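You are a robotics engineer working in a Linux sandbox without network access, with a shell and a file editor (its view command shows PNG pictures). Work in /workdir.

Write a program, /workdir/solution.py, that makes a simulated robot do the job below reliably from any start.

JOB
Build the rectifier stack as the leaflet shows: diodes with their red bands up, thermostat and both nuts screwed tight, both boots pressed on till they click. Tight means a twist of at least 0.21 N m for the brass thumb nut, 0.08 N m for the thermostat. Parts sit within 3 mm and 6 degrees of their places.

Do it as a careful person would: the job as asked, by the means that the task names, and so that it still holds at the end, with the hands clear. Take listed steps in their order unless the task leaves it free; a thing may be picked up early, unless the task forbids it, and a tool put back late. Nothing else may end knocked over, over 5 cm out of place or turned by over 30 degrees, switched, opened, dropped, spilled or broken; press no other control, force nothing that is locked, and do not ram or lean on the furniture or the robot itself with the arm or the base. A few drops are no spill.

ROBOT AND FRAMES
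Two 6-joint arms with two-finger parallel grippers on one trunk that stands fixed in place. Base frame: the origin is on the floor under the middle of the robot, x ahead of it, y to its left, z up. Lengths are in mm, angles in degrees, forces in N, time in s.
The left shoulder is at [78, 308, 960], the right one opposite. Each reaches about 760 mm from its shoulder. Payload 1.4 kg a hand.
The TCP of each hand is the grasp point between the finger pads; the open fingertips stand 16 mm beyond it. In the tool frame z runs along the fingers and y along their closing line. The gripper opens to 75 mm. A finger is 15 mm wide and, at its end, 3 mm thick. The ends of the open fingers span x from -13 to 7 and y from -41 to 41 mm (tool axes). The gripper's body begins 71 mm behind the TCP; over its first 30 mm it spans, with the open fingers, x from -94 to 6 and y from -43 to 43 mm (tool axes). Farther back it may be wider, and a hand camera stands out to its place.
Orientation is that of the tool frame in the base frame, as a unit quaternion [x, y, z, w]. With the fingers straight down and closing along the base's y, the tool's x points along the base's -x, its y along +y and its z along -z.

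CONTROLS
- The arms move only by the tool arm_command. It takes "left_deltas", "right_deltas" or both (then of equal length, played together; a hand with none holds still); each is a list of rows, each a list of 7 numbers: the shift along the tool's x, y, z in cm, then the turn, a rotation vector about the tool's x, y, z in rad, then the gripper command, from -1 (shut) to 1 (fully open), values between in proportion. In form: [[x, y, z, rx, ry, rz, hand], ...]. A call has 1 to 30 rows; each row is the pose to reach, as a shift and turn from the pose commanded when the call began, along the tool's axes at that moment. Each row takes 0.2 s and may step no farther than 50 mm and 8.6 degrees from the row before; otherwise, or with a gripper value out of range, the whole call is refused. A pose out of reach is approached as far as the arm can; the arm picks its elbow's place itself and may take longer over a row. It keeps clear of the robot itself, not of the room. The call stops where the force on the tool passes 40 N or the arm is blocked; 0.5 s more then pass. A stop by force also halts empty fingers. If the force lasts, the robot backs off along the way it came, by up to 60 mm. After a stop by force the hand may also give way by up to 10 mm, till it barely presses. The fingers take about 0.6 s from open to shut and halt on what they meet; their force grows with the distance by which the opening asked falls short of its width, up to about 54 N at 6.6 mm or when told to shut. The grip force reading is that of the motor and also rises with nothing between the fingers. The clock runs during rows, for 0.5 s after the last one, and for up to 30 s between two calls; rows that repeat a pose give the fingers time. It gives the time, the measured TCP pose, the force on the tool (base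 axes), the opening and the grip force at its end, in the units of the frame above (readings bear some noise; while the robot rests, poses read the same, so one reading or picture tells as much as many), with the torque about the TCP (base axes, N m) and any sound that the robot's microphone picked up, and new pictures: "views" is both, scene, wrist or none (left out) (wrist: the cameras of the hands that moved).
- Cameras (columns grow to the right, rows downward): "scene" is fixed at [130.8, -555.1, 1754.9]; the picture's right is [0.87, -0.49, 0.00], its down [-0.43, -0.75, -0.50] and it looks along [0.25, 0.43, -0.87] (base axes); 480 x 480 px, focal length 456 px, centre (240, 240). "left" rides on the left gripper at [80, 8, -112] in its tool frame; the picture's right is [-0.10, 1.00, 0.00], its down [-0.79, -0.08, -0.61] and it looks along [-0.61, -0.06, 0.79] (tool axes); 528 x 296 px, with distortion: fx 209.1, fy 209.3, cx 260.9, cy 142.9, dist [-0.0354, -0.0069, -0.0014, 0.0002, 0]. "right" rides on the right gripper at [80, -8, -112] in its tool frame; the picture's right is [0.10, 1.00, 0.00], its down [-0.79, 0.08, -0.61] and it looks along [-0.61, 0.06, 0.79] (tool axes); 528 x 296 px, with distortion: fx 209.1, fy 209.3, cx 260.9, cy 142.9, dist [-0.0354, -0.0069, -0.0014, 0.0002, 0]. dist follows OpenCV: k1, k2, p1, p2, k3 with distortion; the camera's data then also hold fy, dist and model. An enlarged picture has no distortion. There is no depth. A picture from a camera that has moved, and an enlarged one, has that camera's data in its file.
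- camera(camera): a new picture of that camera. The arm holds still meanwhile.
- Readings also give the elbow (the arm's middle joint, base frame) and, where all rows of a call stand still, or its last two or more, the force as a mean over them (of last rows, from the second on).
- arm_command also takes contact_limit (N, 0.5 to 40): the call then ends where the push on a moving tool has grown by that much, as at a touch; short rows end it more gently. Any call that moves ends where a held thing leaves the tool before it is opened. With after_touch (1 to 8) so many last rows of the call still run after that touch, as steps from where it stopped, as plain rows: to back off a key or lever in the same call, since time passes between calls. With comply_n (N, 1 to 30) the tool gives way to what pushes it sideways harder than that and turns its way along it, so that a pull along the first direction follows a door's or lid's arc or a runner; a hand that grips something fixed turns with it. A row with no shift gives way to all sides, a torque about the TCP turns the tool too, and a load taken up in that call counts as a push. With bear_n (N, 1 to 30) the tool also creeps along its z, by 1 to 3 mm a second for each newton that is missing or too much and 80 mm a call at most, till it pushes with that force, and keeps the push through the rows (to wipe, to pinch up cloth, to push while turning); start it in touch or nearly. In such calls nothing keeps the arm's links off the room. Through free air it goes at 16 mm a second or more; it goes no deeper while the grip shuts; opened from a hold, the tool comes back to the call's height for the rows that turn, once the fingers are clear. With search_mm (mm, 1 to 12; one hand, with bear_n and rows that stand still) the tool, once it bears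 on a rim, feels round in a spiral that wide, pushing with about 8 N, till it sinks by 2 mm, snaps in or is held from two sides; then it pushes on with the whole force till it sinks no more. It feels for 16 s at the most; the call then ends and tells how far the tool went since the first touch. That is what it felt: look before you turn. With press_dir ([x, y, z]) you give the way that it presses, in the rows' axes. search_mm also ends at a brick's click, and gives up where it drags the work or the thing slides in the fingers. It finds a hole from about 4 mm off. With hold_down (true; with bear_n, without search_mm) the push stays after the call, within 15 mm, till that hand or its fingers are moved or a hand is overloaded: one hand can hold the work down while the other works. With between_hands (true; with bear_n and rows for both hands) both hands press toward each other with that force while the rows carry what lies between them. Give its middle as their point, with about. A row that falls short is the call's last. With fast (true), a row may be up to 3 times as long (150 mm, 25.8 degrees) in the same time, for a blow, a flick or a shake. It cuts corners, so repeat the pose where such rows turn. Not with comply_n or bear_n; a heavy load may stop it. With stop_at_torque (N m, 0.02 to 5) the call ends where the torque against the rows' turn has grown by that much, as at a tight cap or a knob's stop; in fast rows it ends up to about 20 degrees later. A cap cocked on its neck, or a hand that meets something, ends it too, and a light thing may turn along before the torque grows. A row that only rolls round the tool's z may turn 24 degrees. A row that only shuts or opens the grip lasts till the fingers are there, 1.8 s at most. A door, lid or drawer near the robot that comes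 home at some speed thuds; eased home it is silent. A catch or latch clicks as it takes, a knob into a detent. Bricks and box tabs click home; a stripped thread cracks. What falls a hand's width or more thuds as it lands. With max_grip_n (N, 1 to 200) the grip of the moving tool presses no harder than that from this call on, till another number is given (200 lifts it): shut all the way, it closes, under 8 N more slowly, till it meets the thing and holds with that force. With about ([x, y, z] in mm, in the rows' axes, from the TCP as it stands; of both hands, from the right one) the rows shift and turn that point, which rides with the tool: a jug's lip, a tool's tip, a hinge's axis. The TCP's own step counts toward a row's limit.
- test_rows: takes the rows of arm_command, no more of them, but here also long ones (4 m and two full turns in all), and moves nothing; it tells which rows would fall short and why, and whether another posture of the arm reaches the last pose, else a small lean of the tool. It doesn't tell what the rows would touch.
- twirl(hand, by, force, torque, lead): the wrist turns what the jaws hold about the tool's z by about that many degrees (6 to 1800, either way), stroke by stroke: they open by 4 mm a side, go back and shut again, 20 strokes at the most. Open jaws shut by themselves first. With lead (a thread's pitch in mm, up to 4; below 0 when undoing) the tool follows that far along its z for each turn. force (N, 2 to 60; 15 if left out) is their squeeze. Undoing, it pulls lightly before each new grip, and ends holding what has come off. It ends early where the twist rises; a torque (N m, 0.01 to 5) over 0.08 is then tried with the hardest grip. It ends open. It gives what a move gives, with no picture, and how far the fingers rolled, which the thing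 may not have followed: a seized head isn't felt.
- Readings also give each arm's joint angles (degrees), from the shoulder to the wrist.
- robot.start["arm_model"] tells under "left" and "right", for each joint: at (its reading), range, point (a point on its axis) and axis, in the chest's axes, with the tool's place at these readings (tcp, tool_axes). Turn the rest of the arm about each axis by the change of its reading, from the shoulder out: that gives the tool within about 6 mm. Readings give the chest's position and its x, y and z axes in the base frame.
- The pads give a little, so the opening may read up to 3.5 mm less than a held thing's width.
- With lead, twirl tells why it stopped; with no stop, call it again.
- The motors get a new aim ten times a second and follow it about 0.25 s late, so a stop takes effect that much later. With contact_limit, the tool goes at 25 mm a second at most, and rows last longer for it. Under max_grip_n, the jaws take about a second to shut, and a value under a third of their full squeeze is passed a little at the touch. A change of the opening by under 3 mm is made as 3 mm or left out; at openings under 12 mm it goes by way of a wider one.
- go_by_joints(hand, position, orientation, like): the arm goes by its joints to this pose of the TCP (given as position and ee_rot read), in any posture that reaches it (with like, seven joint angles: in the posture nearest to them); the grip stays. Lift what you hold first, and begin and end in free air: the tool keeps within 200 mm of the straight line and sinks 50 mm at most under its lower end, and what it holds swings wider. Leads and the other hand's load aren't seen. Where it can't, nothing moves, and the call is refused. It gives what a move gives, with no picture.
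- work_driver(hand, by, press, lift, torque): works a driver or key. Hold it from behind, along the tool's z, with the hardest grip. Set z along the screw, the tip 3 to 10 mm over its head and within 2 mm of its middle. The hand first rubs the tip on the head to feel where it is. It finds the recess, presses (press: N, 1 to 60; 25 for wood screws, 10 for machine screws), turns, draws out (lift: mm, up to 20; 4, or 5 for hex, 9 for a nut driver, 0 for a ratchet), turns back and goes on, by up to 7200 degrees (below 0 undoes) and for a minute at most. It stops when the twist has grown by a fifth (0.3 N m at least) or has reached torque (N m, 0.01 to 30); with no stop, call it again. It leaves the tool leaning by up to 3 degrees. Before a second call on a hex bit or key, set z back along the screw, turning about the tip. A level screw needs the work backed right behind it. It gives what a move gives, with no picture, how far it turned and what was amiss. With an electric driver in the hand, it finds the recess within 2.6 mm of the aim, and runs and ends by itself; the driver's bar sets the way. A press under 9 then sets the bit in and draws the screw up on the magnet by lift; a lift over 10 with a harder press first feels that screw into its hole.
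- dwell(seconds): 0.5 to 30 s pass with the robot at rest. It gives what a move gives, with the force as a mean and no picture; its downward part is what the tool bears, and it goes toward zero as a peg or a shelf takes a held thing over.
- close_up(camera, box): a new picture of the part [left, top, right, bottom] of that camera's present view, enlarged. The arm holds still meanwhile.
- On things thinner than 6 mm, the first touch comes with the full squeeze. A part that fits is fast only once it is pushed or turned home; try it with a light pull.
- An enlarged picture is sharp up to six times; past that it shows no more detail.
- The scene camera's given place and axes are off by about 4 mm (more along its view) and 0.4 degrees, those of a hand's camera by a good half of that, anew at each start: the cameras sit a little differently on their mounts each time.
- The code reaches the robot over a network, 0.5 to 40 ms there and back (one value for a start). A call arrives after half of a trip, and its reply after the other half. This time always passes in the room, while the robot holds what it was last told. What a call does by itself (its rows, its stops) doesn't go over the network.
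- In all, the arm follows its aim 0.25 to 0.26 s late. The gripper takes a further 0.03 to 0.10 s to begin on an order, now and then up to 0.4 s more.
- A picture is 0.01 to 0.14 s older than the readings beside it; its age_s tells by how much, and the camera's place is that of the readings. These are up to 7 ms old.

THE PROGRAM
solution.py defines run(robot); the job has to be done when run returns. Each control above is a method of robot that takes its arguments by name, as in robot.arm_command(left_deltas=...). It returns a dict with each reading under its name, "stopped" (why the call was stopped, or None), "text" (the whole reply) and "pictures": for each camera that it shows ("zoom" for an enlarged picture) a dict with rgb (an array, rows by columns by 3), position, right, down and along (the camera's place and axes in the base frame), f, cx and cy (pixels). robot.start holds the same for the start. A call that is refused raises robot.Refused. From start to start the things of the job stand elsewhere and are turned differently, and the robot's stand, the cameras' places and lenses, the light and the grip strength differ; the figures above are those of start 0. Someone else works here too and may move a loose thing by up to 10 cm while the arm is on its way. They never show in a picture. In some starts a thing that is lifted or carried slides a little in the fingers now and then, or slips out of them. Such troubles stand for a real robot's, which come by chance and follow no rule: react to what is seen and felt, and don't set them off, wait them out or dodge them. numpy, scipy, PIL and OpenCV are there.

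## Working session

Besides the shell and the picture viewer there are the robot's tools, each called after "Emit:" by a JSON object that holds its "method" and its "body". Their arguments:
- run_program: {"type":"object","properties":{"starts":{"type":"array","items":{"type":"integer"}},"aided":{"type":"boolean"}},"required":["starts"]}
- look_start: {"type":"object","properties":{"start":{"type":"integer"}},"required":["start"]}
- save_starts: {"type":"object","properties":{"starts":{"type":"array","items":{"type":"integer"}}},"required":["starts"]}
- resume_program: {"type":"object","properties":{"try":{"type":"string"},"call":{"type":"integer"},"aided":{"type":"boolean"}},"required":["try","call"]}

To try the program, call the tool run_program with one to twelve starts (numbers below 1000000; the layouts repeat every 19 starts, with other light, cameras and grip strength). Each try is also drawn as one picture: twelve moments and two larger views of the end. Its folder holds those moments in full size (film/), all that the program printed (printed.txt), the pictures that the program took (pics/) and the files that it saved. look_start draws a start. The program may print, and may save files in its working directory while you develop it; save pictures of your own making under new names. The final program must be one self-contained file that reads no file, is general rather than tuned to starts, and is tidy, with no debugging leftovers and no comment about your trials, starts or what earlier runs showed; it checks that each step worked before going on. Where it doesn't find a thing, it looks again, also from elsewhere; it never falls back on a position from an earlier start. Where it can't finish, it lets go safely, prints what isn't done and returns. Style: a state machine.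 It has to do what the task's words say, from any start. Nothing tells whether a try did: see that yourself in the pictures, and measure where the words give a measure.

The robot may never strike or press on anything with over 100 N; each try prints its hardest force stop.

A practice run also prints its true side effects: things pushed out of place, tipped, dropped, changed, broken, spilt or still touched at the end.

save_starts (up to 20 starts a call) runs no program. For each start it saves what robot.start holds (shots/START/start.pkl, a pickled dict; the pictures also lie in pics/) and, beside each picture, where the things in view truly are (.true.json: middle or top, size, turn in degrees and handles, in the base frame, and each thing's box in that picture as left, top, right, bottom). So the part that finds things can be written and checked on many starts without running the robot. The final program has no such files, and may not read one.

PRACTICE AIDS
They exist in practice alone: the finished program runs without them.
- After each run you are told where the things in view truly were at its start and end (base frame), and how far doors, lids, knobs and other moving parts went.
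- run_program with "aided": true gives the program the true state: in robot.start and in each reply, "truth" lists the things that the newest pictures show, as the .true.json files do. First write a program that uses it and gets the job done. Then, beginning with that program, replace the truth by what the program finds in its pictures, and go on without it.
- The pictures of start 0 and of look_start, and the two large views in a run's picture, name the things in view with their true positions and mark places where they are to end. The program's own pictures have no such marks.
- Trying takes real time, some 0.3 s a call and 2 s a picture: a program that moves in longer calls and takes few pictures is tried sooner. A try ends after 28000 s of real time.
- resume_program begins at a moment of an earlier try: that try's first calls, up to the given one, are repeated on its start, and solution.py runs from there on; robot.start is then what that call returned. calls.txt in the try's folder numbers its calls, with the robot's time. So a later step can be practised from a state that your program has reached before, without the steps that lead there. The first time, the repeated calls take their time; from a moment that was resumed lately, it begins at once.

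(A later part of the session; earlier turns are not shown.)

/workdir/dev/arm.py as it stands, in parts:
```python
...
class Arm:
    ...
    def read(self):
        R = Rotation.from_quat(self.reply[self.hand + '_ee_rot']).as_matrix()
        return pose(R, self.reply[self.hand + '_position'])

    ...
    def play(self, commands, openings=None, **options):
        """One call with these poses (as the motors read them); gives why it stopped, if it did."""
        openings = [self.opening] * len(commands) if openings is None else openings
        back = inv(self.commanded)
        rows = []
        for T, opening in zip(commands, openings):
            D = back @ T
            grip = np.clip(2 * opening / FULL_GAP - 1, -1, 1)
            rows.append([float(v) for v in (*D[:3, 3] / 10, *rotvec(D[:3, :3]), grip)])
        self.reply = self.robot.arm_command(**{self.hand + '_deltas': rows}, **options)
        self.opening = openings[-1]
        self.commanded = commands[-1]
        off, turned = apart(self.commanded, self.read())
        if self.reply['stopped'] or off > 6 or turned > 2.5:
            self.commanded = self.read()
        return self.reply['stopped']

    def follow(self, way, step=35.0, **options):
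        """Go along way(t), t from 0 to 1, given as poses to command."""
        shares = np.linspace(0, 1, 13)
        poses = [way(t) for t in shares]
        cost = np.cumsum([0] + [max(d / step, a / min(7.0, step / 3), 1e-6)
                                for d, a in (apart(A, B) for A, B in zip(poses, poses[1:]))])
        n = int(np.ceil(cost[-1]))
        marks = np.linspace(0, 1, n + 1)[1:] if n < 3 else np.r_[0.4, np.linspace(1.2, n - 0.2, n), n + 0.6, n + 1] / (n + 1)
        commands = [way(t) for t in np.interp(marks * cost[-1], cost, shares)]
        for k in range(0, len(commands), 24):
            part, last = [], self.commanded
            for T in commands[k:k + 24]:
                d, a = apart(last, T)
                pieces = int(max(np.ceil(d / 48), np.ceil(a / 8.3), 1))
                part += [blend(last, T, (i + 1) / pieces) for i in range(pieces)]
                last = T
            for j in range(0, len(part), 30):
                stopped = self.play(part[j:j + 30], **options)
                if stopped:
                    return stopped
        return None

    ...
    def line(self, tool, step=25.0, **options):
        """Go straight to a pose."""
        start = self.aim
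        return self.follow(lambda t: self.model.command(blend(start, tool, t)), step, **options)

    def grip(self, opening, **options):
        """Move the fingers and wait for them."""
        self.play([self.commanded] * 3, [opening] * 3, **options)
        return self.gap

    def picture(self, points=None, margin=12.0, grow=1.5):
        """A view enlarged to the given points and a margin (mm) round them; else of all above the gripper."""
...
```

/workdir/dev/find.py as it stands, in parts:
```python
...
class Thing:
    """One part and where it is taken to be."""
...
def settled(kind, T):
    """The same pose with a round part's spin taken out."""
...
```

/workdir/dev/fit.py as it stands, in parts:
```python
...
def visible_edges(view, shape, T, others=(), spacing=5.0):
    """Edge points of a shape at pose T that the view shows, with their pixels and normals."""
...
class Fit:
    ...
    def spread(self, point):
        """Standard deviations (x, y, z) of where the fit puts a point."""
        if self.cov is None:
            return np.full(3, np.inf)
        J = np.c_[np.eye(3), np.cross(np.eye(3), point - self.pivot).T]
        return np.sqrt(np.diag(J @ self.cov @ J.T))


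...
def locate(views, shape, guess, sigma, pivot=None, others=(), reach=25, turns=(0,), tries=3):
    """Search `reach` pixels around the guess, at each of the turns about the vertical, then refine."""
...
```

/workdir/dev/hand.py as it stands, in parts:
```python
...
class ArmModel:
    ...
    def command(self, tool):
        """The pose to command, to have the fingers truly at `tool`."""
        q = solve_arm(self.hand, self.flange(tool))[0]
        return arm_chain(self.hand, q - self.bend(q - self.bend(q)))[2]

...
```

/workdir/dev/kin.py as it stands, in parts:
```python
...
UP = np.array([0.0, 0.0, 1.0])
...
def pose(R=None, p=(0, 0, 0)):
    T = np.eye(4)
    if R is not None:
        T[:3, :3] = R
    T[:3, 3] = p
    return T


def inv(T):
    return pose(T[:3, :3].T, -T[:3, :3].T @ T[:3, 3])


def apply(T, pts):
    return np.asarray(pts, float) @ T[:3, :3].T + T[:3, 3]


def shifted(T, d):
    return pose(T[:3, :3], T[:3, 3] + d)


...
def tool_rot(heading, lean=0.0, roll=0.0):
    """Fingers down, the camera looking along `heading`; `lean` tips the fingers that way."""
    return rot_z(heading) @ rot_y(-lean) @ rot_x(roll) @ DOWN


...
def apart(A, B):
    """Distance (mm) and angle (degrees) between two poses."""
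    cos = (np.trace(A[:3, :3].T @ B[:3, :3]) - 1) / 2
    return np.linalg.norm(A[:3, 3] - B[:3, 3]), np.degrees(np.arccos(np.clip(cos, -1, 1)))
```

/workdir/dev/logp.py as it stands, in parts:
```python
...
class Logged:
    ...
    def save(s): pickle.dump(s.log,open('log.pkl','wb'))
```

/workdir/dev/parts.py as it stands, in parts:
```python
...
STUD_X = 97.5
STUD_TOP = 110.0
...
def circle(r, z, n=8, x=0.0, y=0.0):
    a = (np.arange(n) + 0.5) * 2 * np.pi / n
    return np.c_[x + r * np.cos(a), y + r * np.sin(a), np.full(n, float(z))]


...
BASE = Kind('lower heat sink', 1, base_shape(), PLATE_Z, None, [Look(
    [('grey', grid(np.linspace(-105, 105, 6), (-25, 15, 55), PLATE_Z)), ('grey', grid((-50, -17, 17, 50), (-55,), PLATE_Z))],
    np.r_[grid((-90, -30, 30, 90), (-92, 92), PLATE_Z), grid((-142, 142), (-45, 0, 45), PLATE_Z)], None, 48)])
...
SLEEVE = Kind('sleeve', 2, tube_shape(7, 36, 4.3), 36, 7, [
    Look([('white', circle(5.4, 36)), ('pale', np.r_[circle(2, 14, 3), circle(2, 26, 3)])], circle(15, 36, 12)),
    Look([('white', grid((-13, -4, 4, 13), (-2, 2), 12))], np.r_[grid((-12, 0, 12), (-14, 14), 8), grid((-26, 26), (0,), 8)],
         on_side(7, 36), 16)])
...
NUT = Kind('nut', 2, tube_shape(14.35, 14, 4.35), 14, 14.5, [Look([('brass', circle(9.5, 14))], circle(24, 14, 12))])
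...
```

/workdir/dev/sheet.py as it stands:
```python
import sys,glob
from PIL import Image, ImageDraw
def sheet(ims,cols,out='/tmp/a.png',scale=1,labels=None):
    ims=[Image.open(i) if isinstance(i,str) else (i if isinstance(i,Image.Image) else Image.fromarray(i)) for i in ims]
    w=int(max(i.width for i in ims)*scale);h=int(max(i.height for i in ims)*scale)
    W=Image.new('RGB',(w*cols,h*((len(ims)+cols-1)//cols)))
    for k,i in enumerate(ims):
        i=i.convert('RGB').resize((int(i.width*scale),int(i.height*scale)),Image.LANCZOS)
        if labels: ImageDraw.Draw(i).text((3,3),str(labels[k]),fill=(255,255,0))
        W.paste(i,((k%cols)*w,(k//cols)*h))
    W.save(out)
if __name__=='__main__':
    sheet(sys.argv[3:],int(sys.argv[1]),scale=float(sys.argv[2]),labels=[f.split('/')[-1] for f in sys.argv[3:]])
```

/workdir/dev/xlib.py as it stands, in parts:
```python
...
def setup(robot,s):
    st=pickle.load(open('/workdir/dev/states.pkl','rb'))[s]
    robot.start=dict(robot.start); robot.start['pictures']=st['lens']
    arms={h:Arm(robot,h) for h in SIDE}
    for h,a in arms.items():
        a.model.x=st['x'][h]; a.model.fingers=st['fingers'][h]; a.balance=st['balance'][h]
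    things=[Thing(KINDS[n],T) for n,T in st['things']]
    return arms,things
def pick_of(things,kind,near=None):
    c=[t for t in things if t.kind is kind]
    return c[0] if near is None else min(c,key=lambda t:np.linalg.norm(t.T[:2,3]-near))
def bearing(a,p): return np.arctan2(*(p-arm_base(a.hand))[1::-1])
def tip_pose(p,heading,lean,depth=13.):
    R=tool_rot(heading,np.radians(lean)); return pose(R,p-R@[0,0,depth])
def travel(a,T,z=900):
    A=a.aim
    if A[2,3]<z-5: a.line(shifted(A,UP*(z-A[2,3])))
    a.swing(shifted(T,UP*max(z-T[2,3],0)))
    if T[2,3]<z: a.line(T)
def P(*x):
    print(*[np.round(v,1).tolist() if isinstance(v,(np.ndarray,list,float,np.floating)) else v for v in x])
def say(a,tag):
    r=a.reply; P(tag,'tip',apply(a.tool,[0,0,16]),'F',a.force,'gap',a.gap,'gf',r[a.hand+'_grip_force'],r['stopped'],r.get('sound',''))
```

Emit:
{"method": "resume_program", "body": {"try": "010_start2", "call": 90}}

```text
start 2: the program ran to its end; ended at 190 s after 25 calls; force stops 1, the hardest at 52 N; side effects: none; picture: runs/013_start2/film.png
truly, at the start (base frame, mm): lower heat sink middle [387.0, -81.0, 785.0], turned 3.0 degrees; lower bus bar middle [538.0, 231.0, 752.0], turned -87.0 degrees; upper bus bar middle [374.0, -385.0, 747.0], turned 165.0 degrees; diode locator middle [657.0, -60.0, 745.0], turned -77.0 degrees; disc diode middle [506.0, 402.0, 740.0], turned 152.0 degrees; disc diode middle [311.0, 178.0, 740.0], turned 143.0 degrees; disc diode middle [237.0, 316.0, 740.0], turned 146.0 degrees; upper heat sink middle [757.0, 346.0, 748.0], turned -82.0 degrees; stud sleeve middle [447.0, -249.0, 748.0], turned -160.0 degrees; insulating collar middle [635.0, -599.0, 734.0], turned 177.0 degrees; thrust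 washer middle [531.0, -564.0, 743.0], turned -70.0 degrees; stud sleeve middle [636.0, -284.0, 748.0], turned -71.0 degrees; insulating collar middle [441.0, -567.0, 734.0], turned 84.0 degrees; thrust washer middle [579.0, -546.0, 743.0], turned -70.0 degrees; blue terminal boot middle [407.0, 268.0, 739.0], turned -32.0 degrees; red terminal boot middle [632.0, 105.0, 739.0], turned 98.0 degrees
truly, at the end (base frame, mm): lower heat sink middle [387.0, -81.0, 785.0], turned 3.0 degrees; lower bus bar middle [538.0, 231.0, 752.0], turned -87.0 degrees; upper bus bar middle [374.0, -385.0, 747.0], turned 165.0 degrees; diode locator middle [657.0, -60.0, 745.0], turned -77.0 degrees; disc diode middle [506.0, 402.0, 740.0], turned 152.0 degrees; disc diode middle [311.0, 178.0, 740.0], turned 143.0 degrees; disc diode middle [237.0, 316.0, 740.0], turned 146.0 degrees; upper heat sink middle [757.0, 346.0, 748.0], turned -82.0 degrees; stud sleeve middle [447.0, -249.0, 748.0], turned -160.0 degrees; insulating collar middle [635.0, -599.0, 734.0], turned 177.0 degrees; thrust washer middle [531.0, -564.0, 743.0], turned -70.0 degrees; stud sleeve middle [636.0, -284.0, 748.0], turned -71.0 degrees; insulating collar middle [441.0, -567.0, 734.0], turned 84.0 degrees; thrust washer middle [579.0, -546.0, 743.0], turned -70.0 degrees; blue terminal boot middle [407.0, 268.0, 739.0], turned -32.0 degrees; red terminal boot middle [632.0, 105.0, 739.0], turned 98.0 degrees
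, -195.0, 1146.3]
right joints allow a turn about the tool's z of: [120.0, -110.0]
chest position: [-0.2, -0.0, 960.0]
chest axes: [[1.0, 0.0, 0.0], [0.0, 1.0, 0.0], [0.0, 0.0, 1.0]]
stopped in row 3 (right hand): the force on the tool changed by as much as was asked; the commanded pose now lies on the row's line, as far along as the tool got
3 tip [389.8, -98.7, 779.5] F [-1.2, 0.5, 1.4] gap 0.0 gf 36.5 None 
1 tip [389.8, -98.6, 777.6] F [0.0, 0.0, 1.8] gap 0.0 gf 36.5 None 
0 tip [389.7, -98.5, 777.4] F [-2.0, -1.2, 3.6] gap 0.0 gf 37.1 None 
-1 tip [389.7, -98.5, 777.3] F [-0.6, -0.1, 5.6] gap 0.0 gf 36.8 None 
-2 tip [389.5, -98.2, 777.4] F [2.8, 1.1, 5.6] gap 0.0 gf 36.7 None 
-4 tip [389.4, -98.5, 777.0] F [-1.2, -0.7, 8.5] gap 0.0 gf 36.4 None 
-7 tip [388.1, -100.1, 775.0] F [3.1, 1.7, 22.6] gap 0.0 gf 36.7 None 
-10 tip [385.1, -101.0, 770.0] F [2.6, 0.1, 31.0] gap 0.0 gf 36.1 None 
up tip [392.0, -95.9, 786.1] F [0.1, -0.1, -1.2] gap 0.0 gf 37.0 None 
above tip [300.2, -299.4, 746.1] F [0.2, 0.1, 1.2] gap 0.0 gf 37.1 None 
touch tip [300.9, -299.0, 733.2] F [0.3, -0.4, 0.7] gap 0.0 gf 36.9 stopped in row 8 (right hand): the force on the tool changed by as much as was asked; the commanded pose now lies on the row's line, as far along as the tool got 
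3 tip [300.6, -299.2, 733.2] F [1.7, 0.1, 0.5] gap 0.0 gf 36.6 None 
1 tip [300.6, -299.5, 732.8] F [2.1, -0.2, 7.5] gap 0.0 gf 36.5 None 
0 tip [300.3, -299.5, 732.3] F [0.9, 1.2, 11.8] gap 0.0 gf 37.3 None 
-1 tip [300.2, -299.1, 732.1] F [1.0, -0.4, 17.5] gap 0.0 gf 36.9 None 
-2 tip [300.0, -299.3, 731.9] F [2.9, 0.6, 19.9] gap 0.0 gf 36.3 None 
-4 tip [298.1, -299.5, 731.5] F [1.0, 0.8, 26.7] gap 0.0 gf 36.5 None 
-7 tip [296.2, -299.0, 730.2] F [1.8, 0.0, 29.5] gap 0.0 gf 36.6 None 
-10 tip [299.1, -299.6, 732.7] F [2.9, 0.3, 16.5] gap 0.7 gf 4.1 stopped in row 2 (right hand): the force on the tool passed its limit at 52 N (the readings are from after the stop); the commanded pose is now the measured one 
up tip [297.0, -300.2, 756.0] F [0.5, -0.4, -1.8] gap 0.0 gf 0.2 None 
['stopped', 'text', 'time', 'left_position', 'left_ee_rot', 'left_force', 'left_wrist_torque', 'left_finger_gap', 'left_grip_force', 'left_joint angles', 'left_elbow', 'right_position', 'right_ee_rot', 'right_force', 'right_wrist_torque', 'right_finger_gap', 'right_grip_force', 'right_joint angles', 'right_elbow', "right joints allow a turn about the tool's z of", 'chest position', 'chest axes', 'stops so far', 'pictures']
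```

```bash
cd /workdir/dev; python3 - <<'E'
s=open('arm.py').read()
old=s[s.index("        self.opening = openings[-1]\n"):s.index("    def follow(")]
new='''        self.opening = openings[-1]
        self.commanded = self.read() if self.reply['stopped'] else commands[-1]
        return self.reply['stopped']

    def resync(self):
        """In free air the arm rests at its command: take the reading for it where the two differ."""
        off, turned = apart(self.commanded, self.read())
        if off > 2.5 or turned > 1.5:
            self.commanded = self.read()

'''
open('arm.py','w').write(s.replace(old,new))
s=open('xlib.py').read()
s=s.replace("a.model.fingers=st['fingers'][h]","a.model.fingers=st['fingers'][h]@pose(None,(-.9,0,2.3))")
s+='''
def obstacles(things,skip): return [(t.kind.shape,t.T) for t in things if t not in skip]
def corners(t):
    s=t.kind.shape; p=[np.r_[circle(r,z0,6,x,y),circle(r,z1,6,x,y)] for x,y,r,z0,z1 in s.drums]+[[(x,y,z) for x in (b[0],b[3]) for y in (b[1],b[4]) for z in (b[2],b[5])] for b in s.boxes]
    return apply(t.T,np.vstack(p))
DBG=[]
def dbg(v,items):
    k=2; im=cv2.resize(v.rgb,None,fx=k,fy=k,interpolation=cv2.INTER_CUBIC)
    b=cv2.resize(v.blocked.astype('u1'),None,fx=k,fy=k,interpolation=cv2.INTER_NEAREST)
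    cv2.drawContours(im,cv2.findContours(b,cv2.RETR_LIST,cv2.CHAIN_APPROX_NONE)[0],-1,(90,90,255),1)
    for i,(sh,T,oth) in enumerate(items):
        for u,w in (visible_edges(v,sh,T,oth)[1]+.5)*k-.5: cv2.circle(im,(int(u*16),int(w*16)),14,[(255,255,0),(0,255,255),(255,0,255)][i%3],-1,cv2.LINE_AA,4)
    DBG.append(1); cv2.imwrite('dbg%02d.png'%len(DBG),im[...,::-1])
def relook(a,t,things,sig=(3,3,1.5,1,1,3)):
    v=a.picture(corners(t),margin=14); oth=obstacles(things,[t])
    f=locate([v],t.kind.shape,t.T,sig,t.middle,oth,reach=20)
    P('look',t.kind.name,round(f.share,2),apply(f.T,[0,0,t.kind.height/2])-t.middle); t.T=settled(t.kind,f.T); dbg(v,[(t.kind.shape,t.T,oth)]); return f
def settle_at(a,T,n=2):
    for k in range(n):
        e=T[:3,3]-a.tool[:3,3]
        if np.linalg.norm(e)<.35: break
        a.play([a.model.command(shifted(a.aim,e))]*2)
def grab(a,t,things,T,open_,**k):
    """T: tool pose at grasp for the present t.T"""
    G=inv(t.T)@T; a.opening=open_
    travel(a,shifted(T,UP*32)); a.resync(); old=t.T.copy(); relook(a,t,things)
    T=shifted(T,t.middle-apply(old,[0,0,t.kind.height/2])) if t.kind.radius and not t.lying else t.T@G
    a.line(T,step=8); say(a,'at'); P('err',a.tool[:3,3]-T[:3,3])
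    a.grip(0,**k); say(a,'shut'); a.hold=inv(a.tool)@t.T
    a.line(shifted(a.aim,UP*40),step=10); say(a,'lift'); t.T=a.tool@a.hold
def inhand(a,t,things,v):
    tool=v.T@a.model.fingers; t.T=tool@a.hold
    f=locate([v],t.kind.shape,t.T,(1.5,1.5,1.5,2,2,2),tool[:3,3],(),reach=12)
    H=inv(tool)@f.T; P('inhand',round(f.share,2),H[:3,3]-a.hold[:3,3],'tilt',np.degrees(np.cross(a.hold[:3,2],H[:3,2]))); a.hold=H; t.T=f.T
def aim_at(a,t,things,base,place,focus):
    vw=a.picture(); vz=a.picture(np.r_[corners(Thing(t.kind,a.tool@a.hold)),apply(base.T,focus)],margin=6)
    inhand(a,t,things,vz); oth=obstacles(things,[base])
    f=locate([vw,vz],BASE.shape,base.T,(2,2,2,.4,.4,.6),apply(base.T,focus[0]),oth,reach=8)
    P('base',round(f.share,2),apply(f.T,focus[0])-apply(base.T,focus[0]),f.spread(apply(f.T,focus[0]))*10)
    dbg(vw,[(BASE.shape,f.T,oth)]); dbg(vz,[(BASE.shape,f.T,oth),(t.kind.shape,t.T,())])
    return f.T
'''
open('xlib.py','w').write(s)
E
cat > x2.py <<'E'

def run(robot):
    robot=Logged(robot)
    try:
        arms,things=setup(robot,2); a=arms['right']; base=pick_of(things,BASE)
        for kind,near,sx,gz,zb in ((SLEEVE,(447,-249),1,22,45),(NUT,(370,-550),-1,2,104)):
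            t=pick_of(things,kind,near); p=t.T[:3,3]+UP*gz
            grab(a,t,things,tip_pose(p,bearing(a,p),0,16),2*kind.radius+16,max_grip_n=25)
            top=np.array([sx*STUD_X,0,STUD_TOP]); p=apply(base.T,top)
            R=tool_rot(bearing(a,p)); T=pose(R,p+UP*12-R@a.hold[:3,3]); travel(a,T,920); a.resync()
            B=aim_at(a,t,things,base,None,np.array([top,top-UP*25])); p=apply(B,top)
            T=pose(R,p+UP*3-R@a.hold[:3,3]); a.line(T,step=5); settle_at(a,T); P('err',a.tool[:3,3]-T[:3,3])
            aim_at(a,t,things,base,None,np.array([top,top-UP*25]))
            A=a.aim
            a.line(shifted(A,UP*(zb-113+1)),step=4,contact_limit=4); say(a,'down'); P('bottom',(a.tool@a.hold)[:3,3]-p)
            if kind is NUT:
                for k in range(3):
                    a.reply=robot.twirl(hand='right',by=360,force=15,torque=.25,lead=1.25); print(a.reply['text'].split('chest axes')[1][50:400]); a.commanded=a.read(); a.opening=a.gap; say(a,'tw'); P('time',a.reply['time'])
                    t.T=pose(None,p-UP*3); relook(a,t,things,(1,1,8,2,2,2)); P('nut z',t.T[2,3]-p[2])
            a.grip(2*kind.radius+12); t.T=pose(None,apply(base.T,top*(1,1,0)+UP*zb))
            a.line(shifted(a.aim,UP*(75 if kind is SLEEVE else 40))); relook(a,t,things,(1,1,8,2,2,2))
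    finally: robot.save()
E
./mk.sh kin.py fit.py parts.py hand.py arm.py find.py logp.py xlib.py x2.py
```

```text
(no output)
```

Emit:
{"method": "resume_program", "body": {"try": "010_start2", "call": 90}}

```text
start 2: the program ran to its end; ended at 230 s after 46 calls; force stops 0; side effects: none; picture: runs/014_start2/film.png
truly, at the start (base frame, mm): lower heat sink middle [387.0, -81.0, 785.0], turned 3.0 degrees; lower bus bar middle [538.0, 231.0, 752.0], turned -87.0 degrees; upper bus bar middle [374.0, -385.0, 747.0], turned 165.0 degrees; diode locator middle [657.0, -60.0, 745.0], turned -77.0 degrees; disc diode middle [506.0, 402.0, 740.0], turned 152.0 degrees; disc diode middle [311.0, 178.0, 740.0], turned 143.0 degrees; disc diode middle [237.0, 316.0, 740.0], turned 146.0 degrees; upper heat sink middle [757.0, 346.0, 748.0], turned -82.0 degrees; stud sleeve middle [447.0, -249.0, 748.0], turned -160.0 degrees; insulating collar middle [635.0, -599.0, 734.0], turned 177.0 degrees; thrust washer middle [531.0, -564.0, 743.0], turned -70.0 degrees; stud sleeve middle [636.0, -284.0, 748.0], turned -71.0 degrees; insulating collar middle [441.0, -567.0, 734.0], turned 84.0 degrees; thrust washer middle [579.0, -546.0, 743.0], turned -70.0 degrees; blue terminal boot middle [407.0, 268.0, 739.0], turned -32.0 degrees; red terminal boot middle [632.0, 105.0, 739.0], turned 98.0 degrees
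truly, at the end (base frame, mm): lower heat sink middle [382.0, -77.0, 785.0], turned 1.0 degrees; lower bus bar middle [538.0, 231.0, 752.0], turned -87.0 degrees; upper bus bar middle [374.0, -385.0, 747.0], turned 165.0 degrees; diode locator middle [657.0, -60.0, 745.0], turned -77.0 degrees; disc diode middle [506.0, 402.0, 740.0], turned 152.0 degrees; disc diode middle [311.0, 178.0, 740.0], turned 143.0 degrees; upper heat sink middle [757.0, 346.0, 748.0], turned -82.0 degrees; stud sleeve middle [462.0, -84.0, 793.0], turned -146.0 degrees; insulating collar middle [635.0, -599.0, 734.0], turned 177.0 degrees; thrust washer middle [531.0, -564.0, 743.0], turned -70.0 degrees; stud sleeve middle [636.0, -284.0, 748.0], turned -71.0 degrees; insulating collar middle [441.0, -567.0, 734.0], turned 84.0 degrees; thrust washer middle [579.0, -546.0, 743.0], turned -70.0 degrees; blue terminal boot middle [407.0, 268.0, 739.0], turned -32.0 degrees; red terminal boot middle [632.0, 105.0, 739.0], turned 98.0 degrees; brass thumb nut middle [709.0, -466.0, 737.0], turned 114.0 degrees
look sleeve 0.8 [-1.2, -0.5, 0.6]
at tip [447.0, -246.7, 753.2] F [3.2, 0.6, 0.5] gap 30.1 gf 0.1 None 
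err [0.4, -0.5, -0.5]
shut tip [446.0, -246.7, 752.0] F [-1.6, 1.0, -0.2] gap 13.1 gf 22.7 None 
lift tip [446.2, -246.5, 792.0] F [-0.4, -0.1, -1.5] gap 13.1 gf 23.3 None 
inhand 0.7 [-0.4, -0.7, -0.9] tilt [0.4, -0.7, 0.0]
base 0.7 [-0.3, -0.1, -0.4] [1.0, 1.6, 2.3]
err [-15.9, -9.4, -6.2]
inhand 0.7 [-0.1, 0.1, 0.1] tilt [-0.1, -0.1, -0.0]
base 0.8 [0.3, 2.0, -0.8] [2.6, 1.5, 2.5]
down tip [467.5, -81.6, 855.1] F [-0.9, -1.2, -0.5] gap 13.1 gf 23.0 stopped in row 2 (right hand): the force on the tool changed by as much as was asked; the commanded pose now lies on the row's line, as far along as the tool got 
bottom [-15.3, -9.3, -4.1]
look sleeve 0.2 [1.2, -1.4, 5.2]
look nut 0.2 [-8.1, 1.5, 2.7]
at tip [380.7, -546.9, 732.4] F [7.1, 1.5, 37.7] gap 44.5 gf 0.1 None 
err [12.8, -0.0, -2.5]
shut tip [375.0, -553.6, 732.1] F [0.6, 0.6, 35.2] gap 18.7 gf 24.6 None 
lift tip [370.0, -547.9, 750.5] F [0.6, 0.4, -2.7] gap 14.0 gf 24.3 None 
inhand 0.2 [2.1, 1.4, 0.2] tilt [-1.9, 1.4, 0.1]
base 0.7 [-2.1, 1.4, 0.9] [0.9, 1.5, 2.2]
err [0.8, 0.4, 1.3]
inhand 0.2 [1.6, -1.5, 1.9] tilt [0.3, 2.8, -0.2]
base 0.5 [-2.8, 7.2, -3.2] [2.2, 2.6, 6.0]
down tip [303.3, -77.8, 843.7] F [-2.5, -3.9, -2.2] gap 9.4 gf 24.7 stopped in row 2 (right hand): the force on the tool changed by as much as was asked; the commanded pose now lies on the row's line, as far along as the tool got 
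bottom [5.0, -3.5, 1.7]
0]]
heard: thud, thud, thud
fingers rolled: 100.0
strokes: 2
stopped: the grip shut on nothing
tw tip [286.9, -92.3, 837.9] F [-0.9, -0.6, 1.1] gap 0.0 gf 10.0 the grip shut on nothing 
time 223.1
look nut 0.0 [-0.1, -0.2, -1.7]
nut z -4.7
0]]
fingers rolled: 0.0
strokes: 0
stopped: the jaws are shut, and hold nothing
tw tip [286.9, -92.3, 837.9] F [-0.3, -0.7, 0.7] gap 0.0 gf 9.2 the jaws are shut, and hold nothing 
time 225.2
look nut 0.0 [-0.2, -0.3, -1.4]
nut z -4.4
0]]
fingers rolled: 0.0
strokes: 0
stopped: the jaws are shut, and hold nothing
tw tip [286.8, -92.3, 837.8] F [-0.1, 0.1, 0.8] gap 0.0 gf 9.6 the jaws are shut, and hold nothing 
time 227.5
look nut 0.1 [-0.2, 0.1, 0.4]
nut z -2.6
look nut 0.1 [0.3, 0.1, -0.3]
```

```bash
cd /workdir/runs/014_start2; ls; python3 ../../dev/sheet.py 3 0.55 dbg0[1-9].png
```

```text
calls.txt
dbg01.png
dbg02.png
dbg03.png
dbg04.png
dbg05.png
dbg06.png
dbg07.png
dbg08.png
dbg09.png
dbg10.png
dbg11.png
dbg12.png
dbg13.png
dbg14.png
dbg15.png
film
film.png
log.pkl
pics
printed.txt
solution.py
```

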